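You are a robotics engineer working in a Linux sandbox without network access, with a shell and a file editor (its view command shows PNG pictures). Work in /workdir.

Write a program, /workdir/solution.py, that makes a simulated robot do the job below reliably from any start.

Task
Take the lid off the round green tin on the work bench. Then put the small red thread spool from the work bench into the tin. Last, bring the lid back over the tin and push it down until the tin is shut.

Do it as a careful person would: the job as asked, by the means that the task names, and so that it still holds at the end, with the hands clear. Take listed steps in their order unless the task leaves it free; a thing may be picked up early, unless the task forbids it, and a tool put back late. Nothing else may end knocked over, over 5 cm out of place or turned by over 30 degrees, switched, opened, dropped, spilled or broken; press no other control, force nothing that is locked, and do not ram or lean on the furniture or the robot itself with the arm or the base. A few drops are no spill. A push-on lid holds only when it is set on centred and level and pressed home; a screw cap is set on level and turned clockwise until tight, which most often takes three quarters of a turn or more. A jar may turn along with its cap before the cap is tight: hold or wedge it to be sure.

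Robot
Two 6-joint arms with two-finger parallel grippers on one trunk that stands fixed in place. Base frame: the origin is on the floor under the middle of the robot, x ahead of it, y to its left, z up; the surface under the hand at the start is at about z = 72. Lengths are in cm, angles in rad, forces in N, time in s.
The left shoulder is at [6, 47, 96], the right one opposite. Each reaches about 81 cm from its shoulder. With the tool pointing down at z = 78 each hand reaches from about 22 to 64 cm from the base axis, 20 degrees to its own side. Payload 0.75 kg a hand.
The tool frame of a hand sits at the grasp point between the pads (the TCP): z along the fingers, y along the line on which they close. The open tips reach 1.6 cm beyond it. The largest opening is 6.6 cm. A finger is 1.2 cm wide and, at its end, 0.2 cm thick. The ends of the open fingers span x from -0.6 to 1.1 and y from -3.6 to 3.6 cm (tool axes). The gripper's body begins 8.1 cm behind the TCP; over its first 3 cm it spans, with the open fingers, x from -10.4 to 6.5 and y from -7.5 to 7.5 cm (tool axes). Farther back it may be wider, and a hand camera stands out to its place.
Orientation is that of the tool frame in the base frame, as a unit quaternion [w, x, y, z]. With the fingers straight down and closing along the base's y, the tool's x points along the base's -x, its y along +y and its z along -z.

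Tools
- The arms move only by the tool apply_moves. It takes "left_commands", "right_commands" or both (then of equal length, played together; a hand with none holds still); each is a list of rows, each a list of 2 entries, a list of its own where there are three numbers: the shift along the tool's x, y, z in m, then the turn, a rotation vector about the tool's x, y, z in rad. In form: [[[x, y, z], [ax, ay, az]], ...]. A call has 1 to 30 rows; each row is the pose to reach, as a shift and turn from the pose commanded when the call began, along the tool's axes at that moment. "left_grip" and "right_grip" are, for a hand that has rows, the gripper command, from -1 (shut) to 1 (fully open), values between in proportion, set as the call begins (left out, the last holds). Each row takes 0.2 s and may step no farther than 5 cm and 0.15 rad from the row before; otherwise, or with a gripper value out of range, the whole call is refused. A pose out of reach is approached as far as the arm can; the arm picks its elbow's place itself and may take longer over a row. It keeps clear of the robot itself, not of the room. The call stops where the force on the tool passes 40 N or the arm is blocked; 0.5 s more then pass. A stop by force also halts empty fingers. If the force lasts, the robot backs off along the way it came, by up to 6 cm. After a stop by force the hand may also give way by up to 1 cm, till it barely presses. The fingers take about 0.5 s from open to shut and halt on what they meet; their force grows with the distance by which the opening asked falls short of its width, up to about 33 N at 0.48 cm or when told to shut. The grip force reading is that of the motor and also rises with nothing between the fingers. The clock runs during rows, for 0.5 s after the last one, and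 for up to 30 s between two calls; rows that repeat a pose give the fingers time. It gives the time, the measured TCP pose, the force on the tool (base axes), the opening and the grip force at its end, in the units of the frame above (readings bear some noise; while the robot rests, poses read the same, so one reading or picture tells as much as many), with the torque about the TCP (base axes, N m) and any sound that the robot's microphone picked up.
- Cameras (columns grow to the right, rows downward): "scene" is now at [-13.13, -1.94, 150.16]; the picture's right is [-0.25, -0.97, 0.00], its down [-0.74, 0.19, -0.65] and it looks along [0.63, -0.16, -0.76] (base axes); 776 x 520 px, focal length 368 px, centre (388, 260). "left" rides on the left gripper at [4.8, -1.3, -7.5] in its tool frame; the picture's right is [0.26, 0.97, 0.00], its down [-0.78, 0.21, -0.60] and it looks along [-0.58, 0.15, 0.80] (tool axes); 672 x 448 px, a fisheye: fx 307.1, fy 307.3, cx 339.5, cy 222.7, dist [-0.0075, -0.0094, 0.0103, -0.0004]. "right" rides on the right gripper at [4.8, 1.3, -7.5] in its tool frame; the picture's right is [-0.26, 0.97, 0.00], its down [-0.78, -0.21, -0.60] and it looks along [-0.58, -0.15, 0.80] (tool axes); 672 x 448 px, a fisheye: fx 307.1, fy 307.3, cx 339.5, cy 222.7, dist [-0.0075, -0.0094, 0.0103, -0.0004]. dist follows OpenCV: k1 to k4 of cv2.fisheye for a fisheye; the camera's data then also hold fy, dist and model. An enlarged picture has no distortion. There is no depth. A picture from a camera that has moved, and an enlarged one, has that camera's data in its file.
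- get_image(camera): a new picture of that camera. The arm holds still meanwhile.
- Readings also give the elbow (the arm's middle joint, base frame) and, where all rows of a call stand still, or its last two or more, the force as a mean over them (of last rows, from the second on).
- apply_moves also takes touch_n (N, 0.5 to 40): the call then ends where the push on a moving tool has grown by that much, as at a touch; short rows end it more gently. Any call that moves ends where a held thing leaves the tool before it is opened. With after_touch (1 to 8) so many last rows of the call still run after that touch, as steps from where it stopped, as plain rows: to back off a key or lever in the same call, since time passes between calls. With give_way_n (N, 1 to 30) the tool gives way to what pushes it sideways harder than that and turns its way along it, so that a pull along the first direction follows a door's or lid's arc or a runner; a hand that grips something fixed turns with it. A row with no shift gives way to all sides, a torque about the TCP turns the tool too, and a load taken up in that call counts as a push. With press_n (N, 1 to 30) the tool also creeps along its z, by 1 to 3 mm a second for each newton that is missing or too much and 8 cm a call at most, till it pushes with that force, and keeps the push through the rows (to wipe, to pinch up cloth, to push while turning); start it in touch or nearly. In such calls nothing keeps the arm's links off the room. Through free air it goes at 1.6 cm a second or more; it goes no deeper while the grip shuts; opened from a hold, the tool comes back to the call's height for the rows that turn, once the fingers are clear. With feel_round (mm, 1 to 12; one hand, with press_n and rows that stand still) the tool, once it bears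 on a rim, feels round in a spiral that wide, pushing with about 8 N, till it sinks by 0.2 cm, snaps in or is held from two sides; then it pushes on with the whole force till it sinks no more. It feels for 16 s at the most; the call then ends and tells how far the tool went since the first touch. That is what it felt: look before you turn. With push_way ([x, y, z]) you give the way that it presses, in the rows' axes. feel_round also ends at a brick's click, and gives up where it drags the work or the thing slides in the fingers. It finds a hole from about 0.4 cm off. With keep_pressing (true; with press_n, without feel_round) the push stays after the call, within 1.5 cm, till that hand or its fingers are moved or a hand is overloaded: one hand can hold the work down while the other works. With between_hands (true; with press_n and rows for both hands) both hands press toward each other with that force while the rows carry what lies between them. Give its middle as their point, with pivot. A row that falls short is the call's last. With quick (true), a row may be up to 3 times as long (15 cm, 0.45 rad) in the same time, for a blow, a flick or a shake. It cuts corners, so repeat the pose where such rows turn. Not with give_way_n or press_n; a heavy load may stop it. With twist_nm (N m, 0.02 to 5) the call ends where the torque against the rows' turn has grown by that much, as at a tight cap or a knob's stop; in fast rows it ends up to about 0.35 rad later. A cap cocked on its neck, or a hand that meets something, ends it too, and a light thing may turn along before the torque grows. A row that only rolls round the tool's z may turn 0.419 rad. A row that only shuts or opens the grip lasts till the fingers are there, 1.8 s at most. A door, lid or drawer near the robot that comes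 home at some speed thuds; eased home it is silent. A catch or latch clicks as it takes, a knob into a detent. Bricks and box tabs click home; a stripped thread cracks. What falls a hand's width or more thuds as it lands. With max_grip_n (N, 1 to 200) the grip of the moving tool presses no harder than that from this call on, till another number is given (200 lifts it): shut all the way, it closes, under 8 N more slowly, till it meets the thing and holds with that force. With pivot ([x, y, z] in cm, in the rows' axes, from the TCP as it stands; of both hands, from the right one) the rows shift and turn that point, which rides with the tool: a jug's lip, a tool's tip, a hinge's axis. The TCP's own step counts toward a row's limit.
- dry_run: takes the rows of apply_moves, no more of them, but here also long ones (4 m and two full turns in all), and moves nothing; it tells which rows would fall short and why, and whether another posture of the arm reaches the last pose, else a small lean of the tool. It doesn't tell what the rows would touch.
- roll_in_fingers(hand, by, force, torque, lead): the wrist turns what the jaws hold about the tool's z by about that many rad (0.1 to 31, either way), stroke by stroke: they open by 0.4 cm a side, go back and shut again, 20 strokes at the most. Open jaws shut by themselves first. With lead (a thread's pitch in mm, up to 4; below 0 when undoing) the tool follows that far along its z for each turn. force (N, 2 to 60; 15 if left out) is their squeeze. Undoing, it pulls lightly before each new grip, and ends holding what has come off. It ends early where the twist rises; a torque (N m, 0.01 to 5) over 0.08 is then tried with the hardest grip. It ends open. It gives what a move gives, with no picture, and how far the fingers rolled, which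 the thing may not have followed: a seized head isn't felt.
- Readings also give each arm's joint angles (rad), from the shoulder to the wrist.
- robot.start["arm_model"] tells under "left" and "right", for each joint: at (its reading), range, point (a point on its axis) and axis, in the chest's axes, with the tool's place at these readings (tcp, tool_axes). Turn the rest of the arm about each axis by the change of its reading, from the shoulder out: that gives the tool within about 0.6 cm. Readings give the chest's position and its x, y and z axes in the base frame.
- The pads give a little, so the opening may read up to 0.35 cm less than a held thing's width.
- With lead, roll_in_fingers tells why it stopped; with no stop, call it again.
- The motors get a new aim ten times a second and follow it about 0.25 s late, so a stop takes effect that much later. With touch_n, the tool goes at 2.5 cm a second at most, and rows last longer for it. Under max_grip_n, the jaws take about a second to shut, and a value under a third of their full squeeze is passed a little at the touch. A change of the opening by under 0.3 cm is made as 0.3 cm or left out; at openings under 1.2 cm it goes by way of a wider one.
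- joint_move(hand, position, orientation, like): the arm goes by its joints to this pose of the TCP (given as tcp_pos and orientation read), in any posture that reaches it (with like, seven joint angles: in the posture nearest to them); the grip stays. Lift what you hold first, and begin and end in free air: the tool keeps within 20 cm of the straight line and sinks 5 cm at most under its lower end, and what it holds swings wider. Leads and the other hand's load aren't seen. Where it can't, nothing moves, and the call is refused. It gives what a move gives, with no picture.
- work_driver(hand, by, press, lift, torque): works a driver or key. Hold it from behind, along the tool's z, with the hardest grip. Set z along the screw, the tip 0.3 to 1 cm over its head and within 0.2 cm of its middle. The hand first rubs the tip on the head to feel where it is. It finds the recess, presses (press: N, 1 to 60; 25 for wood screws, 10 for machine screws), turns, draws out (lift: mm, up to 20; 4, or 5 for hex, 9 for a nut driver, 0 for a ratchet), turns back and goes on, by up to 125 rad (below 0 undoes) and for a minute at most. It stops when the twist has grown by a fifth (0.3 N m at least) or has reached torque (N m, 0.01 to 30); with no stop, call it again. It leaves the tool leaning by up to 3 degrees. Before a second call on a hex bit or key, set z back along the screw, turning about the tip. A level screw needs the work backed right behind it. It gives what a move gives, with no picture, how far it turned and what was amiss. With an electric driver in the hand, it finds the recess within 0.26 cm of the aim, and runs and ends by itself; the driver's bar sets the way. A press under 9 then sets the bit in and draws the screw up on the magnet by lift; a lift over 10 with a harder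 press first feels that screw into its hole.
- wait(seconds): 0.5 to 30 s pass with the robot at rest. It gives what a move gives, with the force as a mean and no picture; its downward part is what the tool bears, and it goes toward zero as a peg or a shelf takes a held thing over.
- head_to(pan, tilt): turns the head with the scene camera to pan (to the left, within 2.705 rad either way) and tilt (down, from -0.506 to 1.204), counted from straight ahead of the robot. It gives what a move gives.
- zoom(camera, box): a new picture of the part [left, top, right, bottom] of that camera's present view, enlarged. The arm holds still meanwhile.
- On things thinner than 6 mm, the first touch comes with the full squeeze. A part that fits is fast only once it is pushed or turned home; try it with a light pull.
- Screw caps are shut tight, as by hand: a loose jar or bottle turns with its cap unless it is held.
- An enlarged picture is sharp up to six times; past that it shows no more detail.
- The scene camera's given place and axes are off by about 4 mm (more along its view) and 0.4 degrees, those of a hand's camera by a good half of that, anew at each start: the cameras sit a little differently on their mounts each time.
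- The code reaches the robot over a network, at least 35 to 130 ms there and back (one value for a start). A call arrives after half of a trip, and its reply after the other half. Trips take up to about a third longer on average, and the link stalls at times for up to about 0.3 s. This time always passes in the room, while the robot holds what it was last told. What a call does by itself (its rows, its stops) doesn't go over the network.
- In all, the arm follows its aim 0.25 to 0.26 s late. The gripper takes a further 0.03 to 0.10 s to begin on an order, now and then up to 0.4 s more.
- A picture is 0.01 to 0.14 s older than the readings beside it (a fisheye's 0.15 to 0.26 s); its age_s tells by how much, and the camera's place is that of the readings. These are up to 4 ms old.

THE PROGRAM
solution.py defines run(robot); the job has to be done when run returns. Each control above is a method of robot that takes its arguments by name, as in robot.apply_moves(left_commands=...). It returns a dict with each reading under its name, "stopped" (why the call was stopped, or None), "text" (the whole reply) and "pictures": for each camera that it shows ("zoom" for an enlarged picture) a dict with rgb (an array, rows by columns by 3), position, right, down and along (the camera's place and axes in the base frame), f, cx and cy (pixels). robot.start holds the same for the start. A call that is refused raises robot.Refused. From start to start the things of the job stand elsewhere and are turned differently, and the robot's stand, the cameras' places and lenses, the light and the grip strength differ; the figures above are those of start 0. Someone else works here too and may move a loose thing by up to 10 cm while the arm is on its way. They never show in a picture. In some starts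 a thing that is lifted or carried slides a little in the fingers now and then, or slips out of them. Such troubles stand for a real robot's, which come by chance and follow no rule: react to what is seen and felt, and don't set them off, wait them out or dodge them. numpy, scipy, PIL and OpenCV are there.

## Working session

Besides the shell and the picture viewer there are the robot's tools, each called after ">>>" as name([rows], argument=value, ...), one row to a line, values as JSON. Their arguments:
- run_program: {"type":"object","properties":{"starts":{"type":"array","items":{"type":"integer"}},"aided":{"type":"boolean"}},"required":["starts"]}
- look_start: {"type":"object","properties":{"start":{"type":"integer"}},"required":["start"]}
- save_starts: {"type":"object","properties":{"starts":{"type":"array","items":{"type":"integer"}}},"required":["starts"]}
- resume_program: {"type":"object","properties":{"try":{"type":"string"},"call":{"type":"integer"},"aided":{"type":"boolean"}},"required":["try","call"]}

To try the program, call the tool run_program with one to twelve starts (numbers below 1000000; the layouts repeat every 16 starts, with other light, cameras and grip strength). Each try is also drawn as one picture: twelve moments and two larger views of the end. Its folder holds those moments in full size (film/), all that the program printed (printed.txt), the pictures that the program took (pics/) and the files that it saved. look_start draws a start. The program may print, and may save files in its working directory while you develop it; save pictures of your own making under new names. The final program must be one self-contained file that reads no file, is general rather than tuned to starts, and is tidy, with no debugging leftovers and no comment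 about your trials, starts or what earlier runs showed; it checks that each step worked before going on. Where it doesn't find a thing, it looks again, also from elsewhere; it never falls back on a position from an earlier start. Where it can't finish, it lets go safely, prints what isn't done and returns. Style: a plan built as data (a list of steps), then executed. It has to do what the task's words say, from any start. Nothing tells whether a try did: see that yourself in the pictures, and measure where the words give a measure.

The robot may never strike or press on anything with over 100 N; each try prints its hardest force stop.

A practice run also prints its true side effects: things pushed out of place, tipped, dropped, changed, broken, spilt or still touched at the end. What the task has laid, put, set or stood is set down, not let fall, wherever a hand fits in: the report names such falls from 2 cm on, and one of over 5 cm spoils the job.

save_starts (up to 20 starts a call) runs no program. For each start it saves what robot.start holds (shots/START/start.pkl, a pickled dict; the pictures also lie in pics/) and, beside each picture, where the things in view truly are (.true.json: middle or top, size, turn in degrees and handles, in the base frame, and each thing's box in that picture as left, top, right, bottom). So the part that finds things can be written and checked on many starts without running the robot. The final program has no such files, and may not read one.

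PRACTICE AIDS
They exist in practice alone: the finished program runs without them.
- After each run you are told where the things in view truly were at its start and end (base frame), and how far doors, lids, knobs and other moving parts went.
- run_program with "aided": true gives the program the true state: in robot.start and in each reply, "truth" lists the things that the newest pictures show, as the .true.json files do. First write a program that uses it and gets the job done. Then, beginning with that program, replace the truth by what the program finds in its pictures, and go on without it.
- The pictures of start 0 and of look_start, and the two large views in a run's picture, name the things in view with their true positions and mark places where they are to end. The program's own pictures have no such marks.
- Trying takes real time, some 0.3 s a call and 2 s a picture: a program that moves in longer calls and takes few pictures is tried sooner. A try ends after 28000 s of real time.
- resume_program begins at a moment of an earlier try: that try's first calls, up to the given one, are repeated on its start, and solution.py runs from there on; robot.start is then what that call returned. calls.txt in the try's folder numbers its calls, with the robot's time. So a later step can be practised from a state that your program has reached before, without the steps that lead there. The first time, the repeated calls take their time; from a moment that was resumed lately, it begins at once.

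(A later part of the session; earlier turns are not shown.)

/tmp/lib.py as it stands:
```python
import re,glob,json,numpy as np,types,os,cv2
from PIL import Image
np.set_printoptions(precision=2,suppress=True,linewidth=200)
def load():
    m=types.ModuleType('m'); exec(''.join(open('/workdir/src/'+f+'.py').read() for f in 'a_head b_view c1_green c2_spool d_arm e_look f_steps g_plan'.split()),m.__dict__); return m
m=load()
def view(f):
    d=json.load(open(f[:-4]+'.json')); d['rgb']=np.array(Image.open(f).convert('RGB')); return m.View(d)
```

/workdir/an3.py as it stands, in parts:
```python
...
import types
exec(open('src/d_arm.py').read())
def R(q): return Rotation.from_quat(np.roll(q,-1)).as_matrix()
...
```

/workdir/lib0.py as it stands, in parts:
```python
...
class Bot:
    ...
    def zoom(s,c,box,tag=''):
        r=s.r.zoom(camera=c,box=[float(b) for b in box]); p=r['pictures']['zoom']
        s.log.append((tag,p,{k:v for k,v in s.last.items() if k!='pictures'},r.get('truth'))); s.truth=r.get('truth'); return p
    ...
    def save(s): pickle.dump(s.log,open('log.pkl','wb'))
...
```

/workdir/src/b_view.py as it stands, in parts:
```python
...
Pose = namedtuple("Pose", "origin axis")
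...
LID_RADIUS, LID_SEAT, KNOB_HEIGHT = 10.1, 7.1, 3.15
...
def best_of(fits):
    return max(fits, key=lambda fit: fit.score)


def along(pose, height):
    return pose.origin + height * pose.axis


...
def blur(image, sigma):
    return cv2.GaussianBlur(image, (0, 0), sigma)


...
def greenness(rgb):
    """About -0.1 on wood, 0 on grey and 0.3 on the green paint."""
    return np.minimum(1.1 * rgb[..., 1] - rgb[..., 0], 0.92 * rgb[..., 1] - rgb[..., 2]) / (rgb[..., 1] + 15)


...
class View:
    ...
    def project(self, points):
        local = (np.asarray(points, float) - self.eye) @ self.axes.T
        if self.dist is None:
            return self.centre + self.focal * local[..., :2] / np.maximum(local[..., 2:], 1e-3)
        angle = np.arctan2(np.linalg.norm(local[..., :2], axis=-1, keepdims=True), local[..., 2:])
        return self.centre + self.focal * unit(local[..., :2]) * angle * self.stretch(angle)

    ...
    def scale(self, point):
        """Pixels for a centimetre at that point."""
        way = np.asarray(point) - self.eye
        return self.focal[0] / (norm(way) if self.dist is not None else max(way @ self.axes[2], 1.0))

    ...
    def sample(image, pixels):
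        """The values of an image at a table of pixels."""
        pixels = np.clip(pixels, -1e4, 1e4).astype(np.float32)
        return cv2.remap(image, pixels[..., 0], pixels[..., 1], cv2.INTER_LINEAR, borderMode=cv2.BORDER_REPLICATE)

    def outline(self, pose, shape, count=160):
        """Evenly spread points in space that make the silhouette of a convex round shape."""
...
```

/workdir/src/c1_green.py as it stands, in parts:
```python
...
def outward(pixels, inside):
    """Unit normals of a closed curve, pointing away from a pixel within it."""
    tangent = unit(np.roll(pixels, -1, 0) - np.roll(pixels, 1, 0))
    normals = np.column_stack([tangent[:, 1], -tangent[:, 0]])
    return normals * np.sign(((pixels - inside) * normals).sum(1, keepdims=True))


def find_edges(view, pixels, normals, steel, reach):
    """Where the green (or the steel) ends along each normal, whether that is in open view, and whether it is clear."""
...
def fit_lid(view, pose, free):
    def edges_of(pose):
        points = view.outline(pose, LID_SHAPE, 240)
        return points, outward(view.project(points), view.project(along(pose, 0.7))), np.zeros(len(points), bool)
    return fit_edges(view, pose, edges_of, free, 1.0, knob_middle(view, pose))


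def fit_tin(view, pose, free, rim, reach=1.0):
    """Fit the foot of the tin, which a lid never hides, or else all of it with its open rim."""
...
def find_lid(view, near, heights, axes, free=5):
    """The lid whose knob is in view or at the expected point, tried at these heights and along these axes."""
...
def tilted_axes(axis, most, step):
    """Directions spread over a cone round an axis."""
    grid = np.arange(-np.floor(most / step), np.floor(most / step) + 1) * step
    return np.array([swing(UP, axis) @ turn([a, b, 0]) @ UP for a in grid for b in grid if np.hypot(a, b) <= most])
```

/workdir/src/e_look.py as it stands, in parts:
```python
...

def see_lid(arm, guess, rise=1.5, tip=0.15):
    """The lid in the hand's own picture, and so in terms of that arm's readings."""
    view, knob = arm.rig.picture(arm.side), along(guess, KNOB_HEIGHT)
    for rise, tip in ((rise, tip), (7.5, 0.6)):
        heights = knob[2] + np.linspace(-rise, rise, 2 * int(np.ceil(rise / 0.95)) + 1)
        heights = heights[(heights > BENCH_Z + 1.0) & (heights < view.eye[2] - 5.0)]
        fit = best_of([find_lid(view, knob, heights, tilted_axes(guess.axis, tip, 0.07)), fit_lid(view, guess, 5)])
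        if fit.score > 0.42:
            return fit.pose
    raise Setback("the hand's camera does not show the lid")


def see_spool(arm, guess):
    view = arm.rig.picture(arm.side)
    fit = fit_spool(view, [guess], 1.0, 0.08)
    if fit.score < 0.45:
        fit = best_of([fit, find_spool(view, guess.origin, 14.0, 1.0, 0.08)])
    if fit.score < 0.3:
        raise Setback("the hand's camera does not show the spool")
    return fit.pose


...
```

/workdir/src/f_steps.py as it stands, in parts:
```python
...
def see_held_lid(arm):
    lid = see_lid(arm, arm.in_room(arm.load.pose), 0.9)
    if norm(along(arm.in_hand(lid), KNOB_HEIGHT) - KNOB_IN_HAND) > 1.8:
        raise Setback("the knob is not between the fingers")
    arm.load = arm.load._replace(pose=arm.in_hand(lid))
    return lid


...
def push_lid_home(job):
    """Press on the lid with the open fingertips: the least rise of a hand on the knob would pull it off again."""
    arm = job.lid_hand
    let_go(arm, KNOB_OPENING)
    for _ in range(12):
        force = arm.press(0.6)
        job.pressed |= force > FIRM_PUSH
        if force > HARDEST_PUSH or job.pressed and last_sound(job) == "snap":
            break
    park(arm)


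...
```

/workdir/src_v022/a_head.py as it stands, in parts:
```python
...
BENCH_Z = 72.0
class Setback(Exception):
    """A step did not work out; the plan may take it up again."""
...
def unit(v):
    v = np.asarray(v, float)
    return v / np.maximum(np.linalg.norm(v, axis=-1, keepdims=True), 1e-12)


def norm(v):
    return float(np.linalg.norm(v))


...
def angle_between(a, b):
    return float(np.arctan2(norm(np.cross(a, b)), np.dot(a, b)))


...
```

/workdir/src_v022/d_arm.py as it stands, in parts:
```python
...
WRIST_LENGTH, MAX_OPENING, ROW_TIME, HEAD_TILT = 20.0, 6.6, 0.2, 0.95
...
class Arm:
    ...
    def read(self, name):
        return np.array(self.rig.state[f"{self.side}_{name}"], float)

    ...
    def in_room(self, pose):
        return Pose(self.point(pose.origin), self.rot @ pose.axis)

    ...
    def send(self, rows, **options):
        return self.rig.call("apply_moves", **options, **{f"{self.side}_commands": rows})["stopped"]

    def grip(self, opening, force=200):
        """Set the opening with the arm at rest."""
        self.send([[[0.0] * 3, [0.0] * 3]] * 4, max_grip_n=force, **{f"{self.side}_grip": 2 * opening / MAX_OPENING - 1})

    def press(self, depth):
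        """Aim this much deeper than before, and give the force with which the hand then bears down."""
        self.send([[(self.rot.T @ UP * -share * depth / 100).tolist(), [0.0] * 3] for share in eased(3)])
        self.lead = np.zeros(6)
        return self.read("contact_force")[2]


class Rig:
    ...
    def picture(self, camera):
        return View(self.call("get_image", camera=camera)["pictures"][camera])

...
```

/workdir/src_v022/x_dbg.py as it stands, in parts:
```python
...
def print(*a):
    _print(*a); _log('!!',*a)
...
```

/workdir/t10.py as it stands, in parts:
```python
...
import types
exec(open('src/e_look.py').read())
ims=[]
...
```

```bash
cd /workdir && python3 - <<'E'
p='src/d_arm.py'; s=open(p).read()
s=s.replace('''        """Set the opening with the arm at rest."""
        self.send([[[0.0] * 3, [0.0] * 3]] * 4, max_grip_n=force, **{f"{self.side}_grip": 2 * opening / MAX_OPENING - 1})
''','''        """Set the opening with the arm at rest; fingers that a jolt halts are told once more."""
        rest, order = [[[0.0] * 3, [0.0] * 3]] * 4, {f"{self.side}_grip": 2 * opening / MAX_OPENING - 1, "max_grip_n": force}
        if self.send(rest, **order):
            self.lead = np.zeros(6)
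            self.send(rest, **order)
''')
open(p,'w').write(s)
p='src/f_steps.py'; s=open(p).read()
s=s.replace('''    """Press on the lid with the open fingertips: the least rise of a hand on the knob would pull it off again."""
    arm = job.lid_hand
''','''    """Ease off, let go and press with the open fingertips: the least rise of a hand on the knob would undo the lid."""
    arm = job.lid_hand
    arm.press(-0.8)
''')
open(p,'w').write(s)
E
./build.sh x_dbg.py
cat > /tmp/relid.py <<'E'
import sys;sys.path.insert(0,'/tmp')
from lib import *
from multiprocessing import Pool
def do(d):
    L=[l for l in open(d+'/dbg.txt').read().split('\n')]
    fs=sorted(f for f in glob.glob(d+'/pics/*.png') if f.endswith(('left.png','right.png')) and '000_' not in f)
    groups=[];prev=False
    for l in L:
        h=' hand ' in l and l.startswith('  *')
        if h and not prev: groups.append([])
        if h: groups[-1].append(l)
        prev=h
    if len(groups)!=len(fs): return [(d,'mismatch')]
    out=[];rng=np.random.default_rng(0);last=None
    for g,f in zip(groups,fs):
        if 'find_lid' not in g[-1] or 'None' in g[-1]: continue
        v=re.findall(r'\[([^\]]*)\]',g[-1]); o=np.array(v[0].split(),float); t=np.radians(np.array(v[1].split(),float)); sc=float(g[-1].split()[3])
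        ref=m.Pose(o,m.unit(np.r_[t,1])) if sc>0.42 else last
        last=ref
        guess=m.Pose(ref.origin+rng.normal(0,0.35,3),m.unit(ref.axis+rng.normal(0,0.02,3)))
        V=view(f); arm=types.SimpleNamespace(side='x',rig=types.SimpleNamespace(picture=lambda s:V))
        try: p=m.see_lid(arm,guess,0.9); out.append((f[14:],sc,round(m.norm(p.origin-ref.origin),2),round(np.degrees(m.angle_between(p.axis,ref.axis)),2)))
        except m.Setback: out.append((f[14:],sc,99,99))
    return out
with Pool(4) as P: R=sum(P.map(do,sorted(glob.glob('/workdir/runs/02[345]*'))),[])
print([r for r in R if len(r)==2]); R=[r for r in R if len(r)==4]
print(len(R)); 
for r in sorted(R,key=lambda r:-r[2]-r[3]/5)[:8]: print(r)
for r in sorted(R,key=lambda r:r[1])[:8]: print(r)
E
OMP_NUM_THREADS=1 python3 /tmp/relid.py
```

```text
1380 solution.py
[]
322
('024_start60/pics/037_right.png', 0.81, 0.17, np.float64(3.09))
('024_start60/pics/039_right.png', 0.88, 0.0, np.float64(3.42))
('024_start60/pics/047_right.png', 0.91, 0.0, np.float64(3.33))
('024_start60/pics/041_right.png', 0.65, 0.09, np.float64(2.75))
('024_start60/pics/044_right.png', 0.63, 0.3, np.float64(0.79))
('025_start83/pics/160_right.png', 0.4, 0.19, np.float64(0.34))
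('025_start83/pics/104_right.png', 0.37, 0.18, np.float64(0.35))
('025_start89/pics/094_right.png', 0.62, 0.09, np.float64(0.61))
('025_start83/pics/131_right.png', 0.32, 0.15, np.float64(0.05))
('025_start83/pics/104_right.png', 0.37, 0.18, np.float64(0.35))
('025_start83/pics/160_right.png', 0.4, 0.19, np.float64(0.34))
('025_start83/pics/191_right.png', 0.5, 0.04, np.float64(0.2))
('025_start83/pics/028_right.png', 0.51, 0.08, np.float64(0.31))
('024_start55/pics/028_right.png', 0.54, 0.04, np.float64(0.38))
('025_start89/pics/028_right.png', 0.55, 0.04, np.float64(0.41))
('024_start73/pics/028_right.png', 0.6, 0.0, np.float64(0.02))
```

```bash
cd /workdir && cat > /tmp/low.py <<'E'
import sys;sys.path.insert(0,'/tmp')
from lib import *
def pairs(d):
    L=[l for l in open(d+'/dbg.txt').read().split('\n')]
    fs=sorted(f for f in glob.glob(d+'/pics/*.png') if f.endswith(('left.png','right.png')) and '000_' not in f)
    groups=[];prev=False
    for l in L:
        h=' hand ' in l and l.startswith('  *')
        if h and not prev: groups.append([])
        if h: groups[-1].append(l)
        prev=h
    return dict(zip(fs,groups))
ims=[]
for d,n in (('025_start83','028'),('025_start83','191'),('024_start55','028'),('025_start89','028')):
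    d='/workdir/runs/'+d; f=f'{d}/pics/{n}_right.png'; g=pairs(d)[f]
    v=re.findall(r'\[([^\]]*)\]',g[-1]); o=np.array(v[0].split(),float); t=np.radians(np.array(v[1].split(),float))
    V=view(f); fit=m.fit_lid(V,m.Pose(o,m.unit(np.r_[t,1])),5); print(fit)
    pts=V.project(V.outline(fit.pose,m.LID_SHAPE,240)); nr=m.outward(pts,V.project(m.along(fit.pose,.7)))
    e,iv,cl=m.find_edges(V,pts,nr,np.zeros(240,bool),2.5)
    im=np.clip(V.rgb,0,255).astype(np.uint8).copy()
    ag=np.abs(((pts-e)*nr).sum(1))<1
    for p,a,b,c in zip(pts,iv,cl,ag): cv2.circle(im,tuple(p.astype(int)),2,(0,0,255) if b and c else (255,255,0) if b else (255,0,0) if a else (128,128,128),-1)
    ims.append(im)
Image.fromarray(np.vstack([np.hstack(ims[:2]),np.hstack(ims[2:])])).save('/tmp/low.png')
E
python3 /tmp/low.py
```

```text
Fit(pose=Pose(origin=array([ 44.12, -23.81,  83.45]), axis=array([ 0.01, -0.01,  1.  ])), score=0.5119047619047619)
Fit(pose=Pose(origin=array([ 44.08, -23.64,  83.25]), axis=array([0.02, 0.01, 1.  ])), score=0.5)
Fit(pose=Pose(origin=array([ 45.16, -29.73,  82.96]), axis=array([-0.03, -0.02,  1.  ])), score=0.5476190476190477)
Fit(pose=Pose(origin=array([ 41.21, -24.57,  83.69]), axis=array([-0.02, -0.08,  1.  ])), score=0.5714285714285714)
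```

View /tmp/low.png

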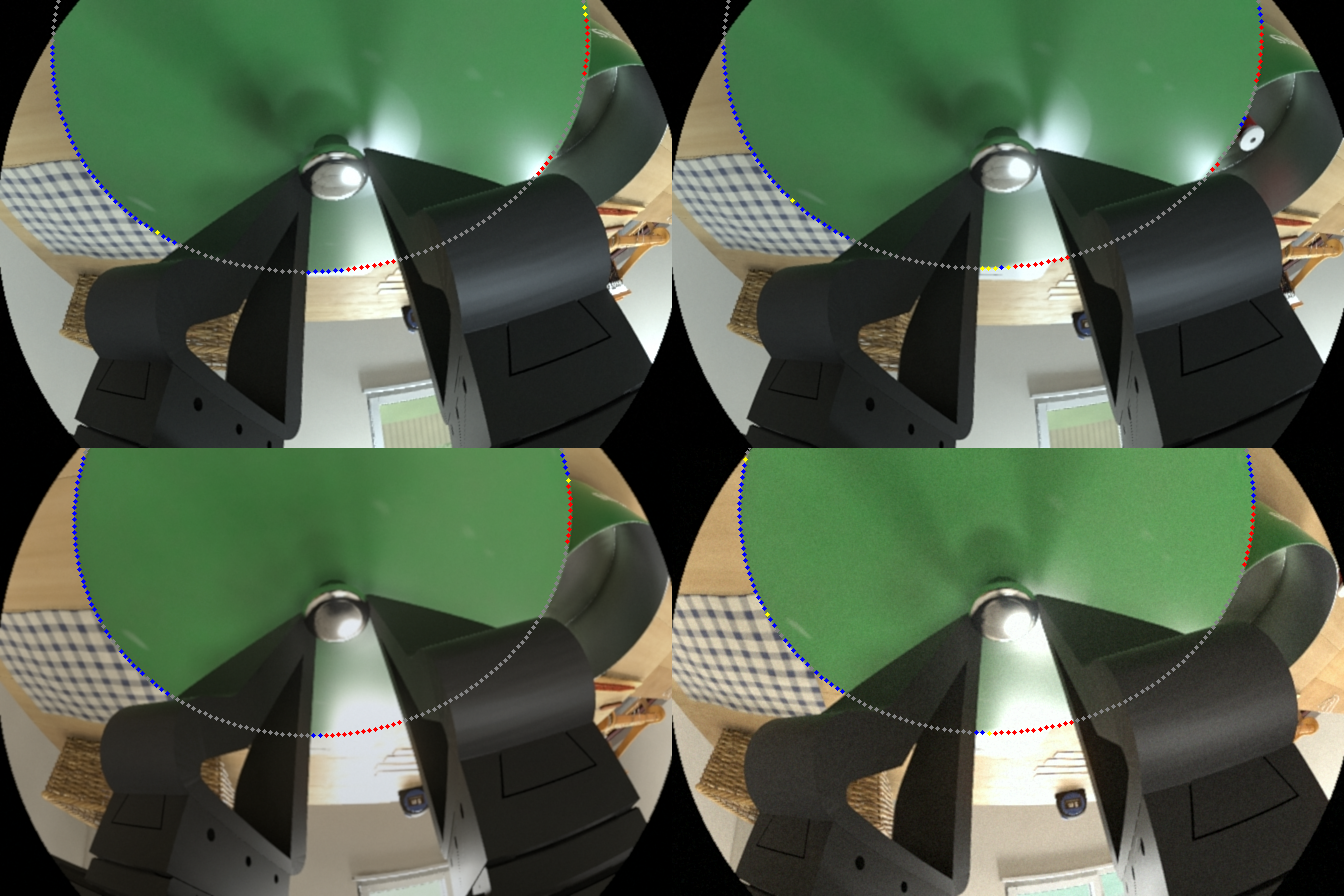

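```bash
cd /workdir && python3 - <<'E'
p='src/e_look.py'; s=open(p).read()
a=s.index('def see_lid('); b=s.index('def see_spool(')
s=s[:a]+'''def see_lid(arm, guess, held=False):
    """The lid in the hand's own picture, and so in terms of that arm's readings. Shut fingers hide much of its rim."""
    view, knob = arm.rig.picture(arm.side), along(guess, KNOB_HEIGHT)
    fit = fit_lid(view, guess, 5)
    for rise, tip, good in ((0.9 if held else 1.5, 0.15, 0.5), (7.5, 0.6, 0.3 if held else 0.42)):
        heights = knob[2] + np.linspace(-rise, rise, 2 * int(np.ceil(rise / 0.95)) + 1)
        heights = heights[(heights > BENCH_Z + 1.0) & (heights < view.eye[2] - 5.0)]
        fit = best_of([fit, find_lid(view, knob, heights, tilted_axes(guess.axis, tip, 0.07))])
        if fit.score > good:
            return fit.pose
    raise Setback("the hand's camera does not show the lid")


'''+s[b:]
open(p,'w').write(s)
p='src/f_steps.py'; s=open(p).read()
s=s.replace("see_lid(arm, arm.in_room(arm.load.pose), 0.9)","see_lid(arm, arm.in_room(arm.load.pose), held=True)")
open(p,'w').write(s)
E
./build.sh x_dbg.py; sed -i 's/m.see_lid(arm,guess,0.9)/m.see_lid(arm,guess,True)/' /tmp/relid.py; OMP_NUM_THREADS=1 python3 /tmp/relid.py | head -10
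```

```text
1381 solution.py
[]
322
('024_start60/pics/037_right.png', 0.81, 0.17, np.float64(3.09))
('024_start60/pics/039_right.png', 0.88, 0.0, np.float64(3.43))
('024_start60/pics/047_right.png', 0.91, 0.0, np.float64(3.33))
('024_start60/pics/041_right.png', 0.65, 0.09, np.float64(2.75))
('024_start60/pics/044_right.png', 0.63, 0.3, np.float64(0.79))
('025_start83/pics/104_right.png', 0.37, 0.19, np.float64(0.19))
('025_start83/pics/160_right.png', 0.4, 0.16, np.float64(0.26))
('025_start89/pics/094_right.png', 0.62, 0.09, np.float64(0.61))
```

>>> run_program(starts=[83,91,92,93,94,95,96,97,98,99,100,101], aided=true)

```text
start 83: the program ran to its end; ended at 122 s after 100 calls; force stops 0; side effects: none; picture: runs/026_start83/film.png
truly, at the start (base frame, cm): biscuit tin middle [43.5, -0.8, 76.2], turned -84.0 degrees; thread spool middle [45.8, 16.1, 74.1], turned 55.0 degrees; lid middle [43.5, -0.8, 80.8], turned -84.0 degrees; kitchen scale tare button middle [60.4, -22.6, 73.9], slid to -0.0 (shut 0.0, open 0.2); long wound shuttle middle [55.3, 23.6, 72.7], turned -82.0 degrees; kitchen scale middle [68.4, -16.1, 72.9], turned -84.0 degrees; weaving comb middle [63.7, 21.9, 72.5], turned -91.0 degrees; threading hook middle [60.5, 44.3, 72.4], turned -72.0 degrees
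truly, at the end (base frame, cm): biscuit tin middle [43.5, -0.7, 76.2], turned -84.0 degrees; thread spool middle [43.0, 0.0, 74.5], turned 40.0 degrees; long wound shuttle middle [55.3, 23.6, 72.7], turned -82.0 degrees; threading hook middle [60.5, 44.3, 72.4], turned -72.0 degrees
truly, parts that move: kitchen scale tare button slides from 0 (shut) to 2 (open) mm: -0 at the start, -0 to -0 on the way, -0 at the end; top left pedestal drawer slides from 0 (shut) to 425 (open) mm: 0 at the start, 0 to 0 on the way, 0 at the end; second left pedestal drawer slides from 0 (shut) to 425 (open) mm: 0 at the start, 0 to 0 on the way, 0 at the end; top right pedestal drawer slides from 0 (shut) to 425 (open) mm: 0 at the start, 0 to 0 on the way, 0 at the end; second right pedestal drawer slides from 0 (shut) to 425 (open) mm: 0 at the start, 0 to 0 on the way, 0 at the end
Done: the spool is in the tin and the tin is shut.

start 91: the program ran to its end; ended at 109 s after 88 calls; force stops 0; side effects: none; picture: runs/026_start91/film.png
truly, at the start (base frame, cm): biscuit tin middle [37.1, -1.8, 76.2], turned -90.0 degrees; thread spool middle [30.0, 12.1, 74.1], turned 120.0 degrees; lid middle [37.1, -1.8, 80.8], turned -90.0 degrees; kitchen scale tare button middle [51.6, -25.2, 73.9], slid to -0.0 (shut 0.0, open 0.2); kitchen scale middle [60.2, -19.7, 72.9], turned -90.0 degrees; long wound shuttle middle [51.4, 21.3, 72.7], turned -88.0 degrees
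truly, at the end (base frame, cm): biscuit tin middle [36.7, -2.0, 76.2], turned -90.0 degrees; thread spool middle [36.0, -1.3, 74.5], turned 119.0 degrees; kitchen scale tare button middle [51.6, -25.2, 73.9], slid to -0.0 (shut 0.0, open 0.2); long wound shuttle middle [51.4, 21.3, 72.7], turned -88.0 degrees; threading hook middle [58.8, 41.2, 72.4], turned -78.0 degrees; lid middle [36.7, -2.0, 80.8], turned -93.0 degrees
truly, parts that move: kitchen scale tare button slides from 0 (shut) to 2 (open) mm: -0 at the start, -0 to -0 on the way, -0 at the end
Trying to take the lid off the tin: the lid slipped out of the fingers.
Done: the spool is in the tin and the tin is shut.

start 92: the program ran to its end; ended at 136 s after 112 calls; force stops 0; side effects: none; picture: runs/026_start92/film.png
truly, at the start (base frame, cm): biscuit tin middle [41.6, -6.5, 76.2], turned -94.0 degrees; thread spool middle [44.8, 22.0, 74.1], turned -17.0 degrees; lid middle [41.6, -6.5, 80.8], turned -94.0 degrees; long wound shuttle middle [57.8, 15.3, 72.7], turned -93.0 degrees; kitchen scale tare button middle [54.2, -31.1, 73.9], slid to -0.0 (shut 0.0, open 0.2); weaving comb middle [65.7, 12.0, 72.5], turned -101.0 degrees
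truly, at the end (base frame, cm): biscuit tin middle [41.5, -6.6, 76.2], turned -95.0 degrees; thread spool middle [39.6, -4.3, 74.5], turned -47.0 degrees; kitchen scale tare button middle [54.2, -31.1, 73.9], slid to -0.0 (shut 0.0, open 0.2); lid middle [41.5, -6.6, 80.8], turned -96.0 degrees
truly, parts that move: kitchen scale tare button slides from 0 (shut) to 2 (open) mm: -0 at the start, -0 to -0 on the way, -0 at the end; top left pedestal drawer slides from 0 (shut) to 425 (open) mm: 0 at the start, 0 to 0 on the way, 0 at the end; second left pedestal drawer slides from 0 (shut) to 425 (open) mm: 0 at the start, 0 to 0 on the way, 0 at the end
Trying to put the spool into the tin: the spool has moved.
Done: the spool is in the tin and the tin is shut.

start 93: the program ran to its end; ended at 115 s after 97 calls; force stops 0; side effects: none; picture: runs/026_start93/film.png
truly, at the start (base frame, cm): biscuit tin middle [40.1, -6.5, 76.2], turned -95.0 degrees; thread spool middle [42.6, 9.5, 74.1], turned -115.0 degrees; lid middle [40.1, -6.5, 80.8], turned -95.0 degrees; kitchen scale tare button middle [52.5, -31.1, 73.9], slid to -0.0 (shut 0.0, open 0.2); long wound shuttle middle [56.4, 15.3, 72.7], turned -93.0 degrees; kitchen scale middle [61.6, -26.3, 72.9], turned -95.0 degrees; weaving comb middle [64.3, 11.9, 72.5], turned -102.0 degrees
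truly, at the end (base frame, cm): biscuit tin middle [40.1, -6.5, 76.2], turned -95.0 degrees; thread spool middle [39.9, -5.4, 74.5], turned -128.0 degrees; kitchen scale tare button middle [52.5, -31.1, 73.9], slid to -0.0 (shut 0.0, open 0.2); lid middle [40.1, -6.5, 80.8], turned -95.0 degrees
truly, parts that move: kitchen scale tare button slides from 0 (shut) to 2 (open) mm: -0 at the start, -0 to -0 on the way, -0 at the end; top left pedestal drawer slides from 0 (shut) to 425 (open) mm: 0 at the start, 0 to 0 on the way, 0 at the end
Done: the spool is in the tin and the tin is shut.

start 94: the program ran to its end; ended at 157 s after 120 calls; force stops 0; side effects: none; picture: runs/026_start94/film.png
truly, at the start (base frame, cm): biscuit tin middle [46.5, -7.9, 76.2], turned -84.0 degrees; thread spool middle [46.0, 16.6, 74.1], turned 153.0 degrees; lid middle [46.5, -7.9, 80.8], turned -84.0 degrees; long wound shuttle middle [58.5, 16.5, 72.7], turned -82.0 degrees; kitchen scale tare button middle [63.4, -29.7, 73.9], slid to -0.0 (shut 0.0, open 0.2); weaving comb middle [66.9, 14.7, 72.5], turned -91.0 degrees; kitchen scale middle [71.3, -23.3, 72.9], turned -84.0 degrees
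truly, at the end (base frame, cm): biscuit tin middle [46.2, -7.8, 76.2], turned -84.0 degrees; thread spool middle [45.8, -7.4, 74.5], turned 121.0 degrees; lid middle [46.2, -7.8, 80.8], turned -83.0 degrees
truly, parts that move: kitchen scale tare button slides from 0 (shut) to 2 (open) mm: -0 at the start, -0 to -0 on the way, -0 at the end; top left pedestal drawer slides from 0 (shut) to 425 (open) mm: 0 at the start, 0 to 0 on the way, 0 at the end; top right pedestal drawer slides from 0 (shut) to 425 (open) mm: 0 at the start, 0 to 0 on the way, 0 at the end; second right pedestal drawer slides from 0 (shut) to 425 (open) mm: 0 at the start, 0 to 0 on the way, 0 at the end; second left pedestal drawer slides from 0 (shut) to 425 (open) mm: 0 at the start, 0 to 0 on the way, 0 at the end
Done: the spool is in the tin and the tin is shut.

start 95: the program ran to its end; ended at 129 s after 98 calls; force stops 0; side effects: none; picture: runs/026_start95/film.png
truly, at the start (base frame, cm): biscuit tin middle [38.6, -4.3, 76.2], turned -89.0 degrees; thread spool middle [29.2, 20.4, 74.1], turned 28.0 degrees; lid middle [38.6, -4.3, 80.8], turned -89.0 degrees; long wound shuttle middle [52.5, 19.1, 72.7], turned -87.0 degrees; weaving comb middle [60.7, 16.6, 72.5], turned -96.0 degrees; kitchen scale tare button middle [53.6, -27.4, 73.9], slid to -0.0 (shut 0.0, open 0.2); pick-up stick middle [68.1, 20.9, 72.2], turned -91.0 degrees; threading hook middle [59.5, 39.2, 72.4], turned -77.0 degrees; kitchen scale middle [62.0, -21.7, 72.9], turned -89.0 degrees
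truly, at the end (base frame, cm): biscuit tin middle [38.5, -4.2, 76.2], turned -88.0 degrees; thread spool middle [37.9, -2.9, 74.5], turned 15.0 degrees; kitchen scale tare button middle [53.6, -27.4, 73.9], slid to -0.0 (shut 0.0, open 0.2); lid middle [38.5, -4.2, 80.8], turned -88.0 degrees; threading hook middle [59.5, 39.2, 72.4], turned -77.0 degrees; long wound shuttle middle [52.5, 19.1, 72.7], turned -87.0 degrees
truly, parts that move: kitchen scale tare button slides from 0 (shut) to 2 (open) mm: -0 at the start, -0 to -0 on the way, -0 at the end
Done: the spool is in the tin and the tin is shut.

start 96: the program ran to its end; ended at 392 s after 348 calls; force stops 0; side effects: none; picture: runs/026_start96/film.png
truly, at the start (base frame, cm): biscuit tin middle [38.2, 0.7, 76.2], turned -90.0 degrees; thread spool middle [46.4, 23.2, 74.1], turned 87.0 degrees; lid middle [38.2, 0.7, 80.8], turned -90.0 degrees; long wound shuttle middle [52.5, 23.8, 72.7], turned -88.0 degrees; kitchen scale tare button middle [52.7, -22.7, 73.9], slid to -0.0 (shut 0.0, open 0.2); weaving comb middle [60.7, 21.1, 72.5], turned -97.0 degrees; kitchen scale middle [61.3, -17.1, 72.9], turned -90.0 degrees
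truly, at the end (base frame, cm): biscuit tin middle [38.1, 0.7, 76.2], turned -90.0 degrees; thread spool middle [46.4, 23.2, 74.1], turned 87.0 degrees; lid middle [36.2, -50.2, 73.7], turned -145.0 degrees; kitchen scale tare button middle [52.7, -22.7, 73.9], slid to -0.0 (shut 0.0, open 0.2); long wound shuttle middle [52.5, 23.8, 72.7], turned -88.0 degrees; threading hook middle [59.9, 43.7, 72.4], turned -78.0 degrees
truly, parts that move: kitchen scale tare button slides from 0 (shut) to 2 (open) mm: -0 at the start, -0 to -0 on the way, -0 at the end
Trying to find the tin and its lid: the tin does not show clearly.
Checking on the step to take the lid off the tin: the tin does not show clearly.
Checking on the step to take the lid off the tin: the tin does not show clearly.
Checking on the step to take the lid off the tin: the tin does not show clearly.
Checking on the step to take the lid off the tin: the tin does not show clearly.
Checking on the step to take the lid off the tin: the tin does not show clearly.
Checking on the step to take the lid off the tin: the tin does not show clearly.
Checking on the step to take the lid off the tin: the tin does not show clearly.
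Checking on the step to take the lid off the tin: the tin does not show clearly.
Not done: take the lid off the tin; put the spool into the tin; shut the tin; see that the spool has stayed inside.

start 97: the program ran to its end; ended at 154 s after 122 calls; force stops 0; side effects: none; picture: runs/026_start97/film.png
truly, at the start (base frame, cm): biscuit tin middle [46.4, -10.2, 76.2], turned -83.0 degrees; thread spool middle [46.2, 10.1, 74.1], turned 159.0 degrees; lid middle [46.4, -10.2, 80.8], turned -83.0 degrees; long wound shuttle middle [58.0, 14.4, 72.7], turned -82.0 degrees
truly, at the end (base frame, cm): biscuit tin middle [46.3, -10.1, 76.2], turned -83.0 degrees; thread spool middle [45.7, -10.0, 74.5], turned 145.0 degrees; lid middle [46.3, -10.1, 80.8], turned -82.0 degrees
truly, parts that move: kitchen scale tare button slides from 0 (shut) to 2 (open) mm: -0 at the start, -0 to -0 on the way, -0 at the end; top left pedestal drawer slides from 0 (shut) to 425 (open) mm: 0 at the start, 0 to 0 on the way, 0 at the end; top right pedestal drawer slides from 0 (shut) to 425 (open) mm: 0 at the start, 0 to 0 on the way, 0 at the end; second right pedestal drawer slides from 0 (shut) to 425 (open) mm: 0 at the start, 0 to 0 on the way, 0 at the end; second left pedestal drawer slides from 0 (shut) to 425 (open) mm: 0 at the start, 0 to 0 on the way, 0 at the end
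Done: the spool is in the tin and the tin is shut.

start 98: the program ran to its end; ended at 126 s after 99 calls; force stops 0; side effects: none; picture: runs/026_start98/film.png
truly, at the start (base frame, cm): biscuit tin middle [39.5, -7.7, 76.2], turned -94.0 degrees; thread spool middle [27.9, 10.6, 74.1], turned -32.0 degrees; lid middle [39.5, -7.7, 80.8], turned -94.0 degrees; kitchen scale tare button middle [52.3, -32.0, 73.9], slid to -0.0 (shut 0.0, open 0.2); kitchen scale middle [61.3, -27.1, 72.9], turned -94.0 degrees; long wound shuttle middle [55.5, 14.4, 72.7], turned -92.0 degrees
truly, at the end (base frame, cm): biscuit tin middle [39.4, -7.5, 76.2], turned -94.0 degrees; thread spool middle [39.3, -8.4, 74.5], turned -53.0 degrees; kitchen scale tare button middle [52.3, -32.0, 73.9], slid to -0.0 (shut 0.0, open 0.2); lid middle [39.4, -7.5, 80.8], turned -96.0 degrees
truly, parts that move: kitchen scale tare button slides from 0 (shut) to 2 (open) mm: -0 at the start, -0 to -0 on the way, -0 at the end; top left pedestal drawer slides from 0 (shut) to 425 (open) mm: 0 at the start, 0 to 0 on the way, 0 at the end
Done: the spool is in the tin and the tin is shut.

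start 99: the program ran to its end; ended at 119 s after 98 calls; force stops 0; side effects: none; picture: runs/026_start99/film.png
truly, at the start (base frame, cm): biscuit tin middle [43.5, -0.8, 76.2], turned -84.0 degrees; thread spool middle [45.8, 16.1, 74.1], turned 55.0 degrees; lid middle [43.5, -0.8, 80.8], turned -84.0 degrees; kitchen scale tare button middle [60.4, -22.6, 73.9], slid to -0.0 (shut 0.0, open 0.2); long wound shuttle middle [55.3, 23.6, 72.7], turned -82.0 degrees
truly, at the end (base frame, cm): biscuit tin middle [43.2, -0.9, 76.2], turned -84.0 degrees; thread spool middle [42.3, -0.2, 74.5], turned 40.0 degrees; long wound shuttle middle [55.3, 23.6, 72.7], turned -82.0 degrees; threading hook middle [60.5, 44.3, 72.4], turned -72.0 degrees
truly, parts that move: kitchen scale tare button slides from 0 (shut) to 2 (open) mm: -0 at the start, -0 to -0 on the way, -0 at the end; top left pedestal drawer slides from 0 (shut) to 425 (open) mm: 0 at the start, 0 to 0 on the way, 0 at the end; second left pedestal drawer slides from 0 (shut) to 425 (open) mm: 0 at the start, 0 to 0 on the way, 0 at the end; top right pedestal drawer slides from 0 (shut) to 425 (open) mm: 0 at the start, 0 to 0 on the way, 0 at the end; second right pedestal drawer slides from 0 (shut) to 425 (open) mm: 0 at the start, 0 to 0 on the way, 0 at the end
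Done: the spool is in the tin and the tin is shut.

start 100: the program ran to its end; ended at 115 s after 96 calls; force stops 0; side effects: none; picture: runs/026_start100/film.png
truly, at the start (base frame, cm): biscuit tin middle [40.8, -3.4, 76.2], turned -85.0 degrees; thread spool middle [38.0, 33.0, 74.1], turned 18.0 degrees; lid middle [40.8, -3.4, 80.8], turned -85.0 degrees; long wound shuttle middle [53.4, 20.7, 72.7], turned -84.0 degrees; kitchen scale tare button middle [57.1, -25.7, 73.9], slid to -0.0 (shut 0.0, open 0.2); weaving comb middle [61.8, 18.7, 72.5], turned -92.0 degrees; kitchen scale middle [65.2, -19.5, 72.9], turned -85.0 degrees; threading hook middle [59.3, 41.1, 72.4], turned -73.0 degrees; pick-up stick middle [69.0, 23.4, 72.2], turned -87.0 degrees
truly, at the end (base frame, cm): biscuit tin middle [40.9, -3.5, 76.2], turned -85.0 degrees; thread spool middle [40.0, -2.5, 74.5], turned -13.0 degrees; kitchen scale tare button middle [57.1, -25.7, 73.9], slid to -0.0 (shut 0.0, open 0.2); long wound shuttle middle [53.4, 20.7, 72.7], turned -84.0 degrees; threading hook middle [59.3, 41.1, 72.4], turned -73.0 degrees; lid middle [40.9, -3.5, 80.8], turned -86.0 degrees
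truly, parts that move: kitchen scale tare button slides from 0 (shut) to 2 (open) mm: -0 at the start, -0 to -0 on the way, -0 at the end; top left pedestal drawer slides from 0 (shut) to 425 (open) mm: 0 at the start, 0 to 0 on the way, 0 at the end; top right pedestal drawer slides from 0 (shut) to 425 (open) mm: 0 at the start, 0 to 0 on the way, 0 at the end; second right pedestal drawer slides from 0 (shut) to 425 (open) mm: 0 at the start, 0 to 0 on the way, 0 at the end
Done: the spool is in the tin and the tin is shut.

start 101: the program ran to its end; ended at 121 s after 96 calls; force stops 0; side effects: none; picture: runs/026_start101/film.png
truly, at the start (base frame, cm): biscuit tin middle [40.8, -3.9, 76.2], turned -87.0 degrees; thread spool middle [46.3, 19.4, 74.1], turned 44.0 degrees; lid middle [40.8, -3.9, 80.8], turned -87.0 degrees; kitchen scale tare button middle [56.5, -26.5, 73.9], slid to -0.0 (shut 0.0, open 0.2); long wound shuttle middle [53.9, 19.9, 72.7], turned -85.0 degrees
truly, at the end (base frame, cm): biscuit tin middle [40.8, -4.0, 76.2], turned -86.0 degrees; thread spool middle [39.8, -3.2, 74.5], turned 23.0 degrees; kitchen scale tare button middle [56.5, -26.5, 73.9], slid to -0.0 (shut 0.0, open 0.2); lid middle [40.8, -4.0, 80.8], turned -87.0 degrees; threading hook middle [60.3, 40.2, 72.4], turned -75.0 degrees; long wound shuttle middle [53.9, 19.9, 72.7], turned -85.0 degrees
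truly, parts that move: kitchen scale tare button slides from 0 (shut) to 2 (open) mm: -0 at the start, -0 to -0 on the way, -0 at the end; top left pedestal drawer slides from 0 (shut) to 425 (open) mm: 0 at the start, 0 to 0 on the way, 0 at the end; top right pedestal drawer slides from 0 (shut) to 425 (open) mm: 0 at the start, 0 to 0 on the way, 0 at the end; second right pedestal drawer slides from 0 (shut) to 425 (open) mm: 0 at the start, 0 to 0 on the way, 0 at the end
Done: the spool is in the tin and the tin is shut.
```

```bash
cd /workdir && grep "tin scene" runs/026_start96/dbg.txt | head -16; grep -h "fit_tin scene" runs/*/dbg.txt | wc -l; for d in runs/01[459]* runs/02[0-6]*; do [ -f $d/dbg.txt ] && echo "$(grep -h 'fit_tin scene' $d/dbg.txt | awk '{print $4}' | sort -n | head -1) $d"; done | sort -n | head -12
cat > /tmp/t96.py <<'E'
import sys;sys.path.insert(0,'/tmp')
from lib import *
fs=sorted(glob.glob('/workdir/runs/026_start96/pics/*zoom.png'))
ims=[]
for f in (fs[2],[f for f in fs if view(f).scale([38,0,72])>15][5]):
    V=view(f); fit=m.fit_tin(V,m.Pose(np.array([38.5,0.7,72]),m.UP),2,False,1.5); print(fit)
    P=V.outline(fit.pose,m.TIN_SHAPE,240); pts=V.project(P); nr=m.outward(pts,V.project(m.along(fit.pose,4))); u=P[:,2]<74; pts,nr=pts[u],nr[u]
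    e,iv,cl=m.find_edges(V,pts,nr,np.zeros(len(pts),bool),2.5)
    im=np.clip(V.rgb,0,255).astype(np.uint8).copy()
    ag=np.abs(((pts-e)*nr).sum(1))<1
    for p,a,b,c in zip(pts+nr*8,iv,cl,ag): cv2.circle(im,tuple(p.astype(int)),2,(0,0,255) if b and c else (255,255,0) if b else (255,0,0) if a else (128,128,128),-1)
    ims.append(im)
    for k in range(0,len(pts),8): 
        c=V.sample(m.blur(V.rgb,1),np.array([[pts[k]-3.5*nr[k],pts[k]+3.5*nr[k]]]))[0]; print(c.round().ravel(),m.greenness(c),iv[k],cl[k])
Image.fromarray(np.hstack(ims)).save('/tmp/t96.png')
E
python3 /tmp/t96.py
```

```text
  * find_tin scene 0.93 [38.03  0.41 72.  ] tilt [0. 0.] 0.1s
  * fit_tin scene 0.43 [38.01  0.4  72.  ] tilt [0. 0.] 0.0s
  * find_tin scene 0.93 [38.03  0.41 72.  ] tilt [0. 0.] 0.1s
  * fit_tin scene 0.0 [38.03  0.41 72.  ] tilt [0. 0.] 0.0s
  * find_tin scene 0.94 [38.03  0.41 72.  ] tilt [0. 0.] 0.1s
  * fit_tin scene 0.89 [38.02  0.41 72.  ] tilt [0. 0.] 0.0s
  * fit_tin scene 0.0 [38.02  0.41 72.  ] tilt [0. 0.] 0.0s
  * find_tin scene 0.95 [38.01  0.36 72.  ] tilt [0. 0.] 0.2s
  * fit_tin scene 0.0 [38.01  0.36 72.  ] tilt [0. 0.] 0.0s
  * find_tin scene 0.95 [38.01  0.36 72.  ] tilt [0. 0.] 0.2s
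  * fit_tin scene 0.0 [38.01  0.36 72.  ] tilt [0. 0.] 0.0s
  * find_tin scene 0.95 [38.01  0.36 72.  ] tilt [0. 0.] 0.1s
  * fit_tin scene 0.0 [38.01  0.36 72.  ] tilt [0. 0.] 0.0s
  * find_tin scene 0.94 [38.01  0.36 72.  ] tilt [0. 0.] 0.1s
  * fit_tin scene 0.0 [38.01  0.36 72.  ] tilt [0. 0.] 0.0s
  * find_tin scene 0.92 [38.01  0.36 72.  ] tilt [0. 0.] 0.1s
884
0.0 runs/026_start96
0.58 runs/020_start60
0.7 runs/021_start60
0.78 runs/025_start88
0.8 runs/014_start38
0.8 runs/025_start80
0.8 runs/026_start91
0.81 runs/023_start68
0.81 runs/023_start72
0.81 runs/024_start60
0.81 runs/025_start91
0.82 runs/023_start70
Fit(pose=Pose(origin=array([38.01,  0.4 , 72.  ]), axis=array([0., 0., 1.])), score=0.4329004329004329)
[38. 62. 34. 75. 68. 52.] [ 0.31 -0.  ] False False
[38. 59. 32. 74. 67. 53.] [ 0.3  -0.01] False False
[42. 61. 34. 77. 70. 55.] [ 0.29 -0.  ] False False
[49. 66. 37. 74. 66. 50.] [ 0.29 -0.01] False False
[73. 82. 52. 86. 79. 64.] [0.18 0.01] False False
[108. 112.  76. 136. 129. 111.] [0.12 0.04] True False
[118. 120.  80. 145. 136. 117.] [0.11 0.03] True True
[ 94. 101.  67.  96.  88.  70.] [0.15 0.  ] False False
[70. 84. 53. 92. 85. 68.] [0.22 0.01] False False
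[55. 76. 44. 84. 76. 60.] [ 0.28 -0.  ] False False
[47. 71. 41. 83. 75. 59.] [ 0.28 -0.01] False False
[43. 66. 38. 77. 70. 55.] [ 0.29 -0.  ] False False
[38. 64. 35. 79. 71. 56.] [ 0.3 -0. ] False False
Fit(pose=Pose(origin=array([40.61,  0.94, 72.  ]), axis=array([0., 0., 1.])), score=0.13793103448275862)
[ 45.  68.  43. 135. 136. 128.] [ 0.24 -0.02] True True
[66. 83. 62. 78. 92. 72.] [0.16 0.12] False False
[ 88.  97.  78. 127. 126. 113.] [0.09 0.02] True True
[58. 73. 46. 60. 73. 46.] [0.24 0.23] True False
[77. 87. 57. 83. 92. 61.] [0.19 0.17] True False
[100. 106.  72. 122. 122.  84.] [0.13 0.09] True False
[113. 115.  78. 151. 142. 126.] [0.11 0.03] True True
[146. 160. 164. 162. 177. 177.] [-0.09 -0.07] True False
[62. 83. 50. 67. 84. 52.] [0.27 0.25] True False
[51. 78. 45. 52. 79. 45.] [0.29 0.29] True False
[44. 75. 41. 46. 76. 42.] [0.31 0.3 ] True False
[40. 71. 39. 43. 70. 40.] [0.31 0.28] True False
[ 37.  67.  37. 132. 135. 126.] [ 0.3  -0.01] True True
```

View /tmp/t96.png

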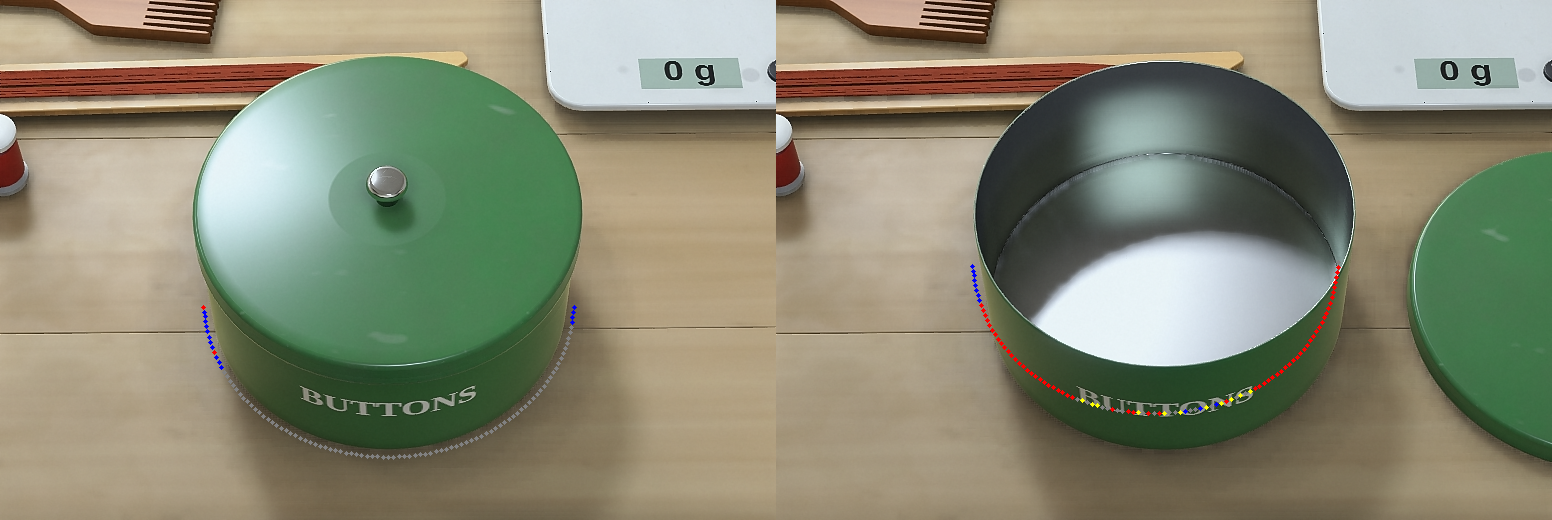

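>>> save_starts(starts=[5000,5001,5002,5003,5004,5005,5006,5007,5008,5009,5010,5011,5012,5013,5014,5015,5024,5040,5056,5072])

```text
shots/5000: start.pkl, pics/000_scene.true.json, pics/000_right.true.json, pics/000_left.true.json
shots/5001: start.pkl, pics/000_scene.true.json, pics/000_right.true.json, pics/000_left.true.json
shots/5002: start.pkl, pics/000_scene.true.json, pics/000_right.true.json, pics/000_left.true.json
shots/5003: start.pkl, pics/000_scene.true.json, pics/000_right.true.json, pics/000_left.true.json
shots/5004: start.pkl, pics/000_scene.true.json, pics/000_right.true.json, pics/000_left.true.json
shots/5005: start.pkl, pics/000_scene.true.json, pics/000_right.true.json, pics/000_left.true.json
shots/5006: start.pkl, pics/000_scene.true.json, pics/000_right.true.json, pics/000_left.true.json
shots/5007: start.pkl, pics/000_scene.true.json, pics/000_right.true.json, pics/000_left.true.json
shots/5008: start.pkl, pics/000_scene.true.json, pics/000_right.true.json, pics/000_left.true.json
shots/5009: start.pkl, pics/000_scene.true.json, pics/000_right.true.json, pics/000_left.true.json
shots/5010: start.pkl, pics/000_scene.true.json, pics/000_right.true.json, pics/000_left.true.json
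shots/5011: start.pkl, pics/000_scene.true.json, pics/000_right.true.json, pics/000_left.true.json
shots/5012: start.pkl, pics/000_scene.true.json, pics/000_right.true.json, pics/000_left.true.json
shots/5013: start.pkl, pics/000_scene.true.json, pics/000_right.true.json, pics/000_left.true.json
shots/5014: start.pkl, pics/000_scene.true.json, pics/000_right.true.json, pics/000_left.true.json
shots/5015: start.pkl, pics/000_scene.true.json, pics/000_right.true.json, pics/000_left.true.json
shots/5024: start.pkl, pics/000_scene.true.json, pics/000_right.true.json, pics/000_left.true.json
shots/5040: start.pkl, pics/000_scene.true.json, pics/000_right.true.json, pics/000_left.true.json
shots/5056: start.pkl, pics/000_scene.true.json, pics/000_right.true.json, pics/000_left.true.json
shots/5072: start.pkl, pics/000_scene.true.json, pics/000_right.true.json, pics/000_left.true.json
```

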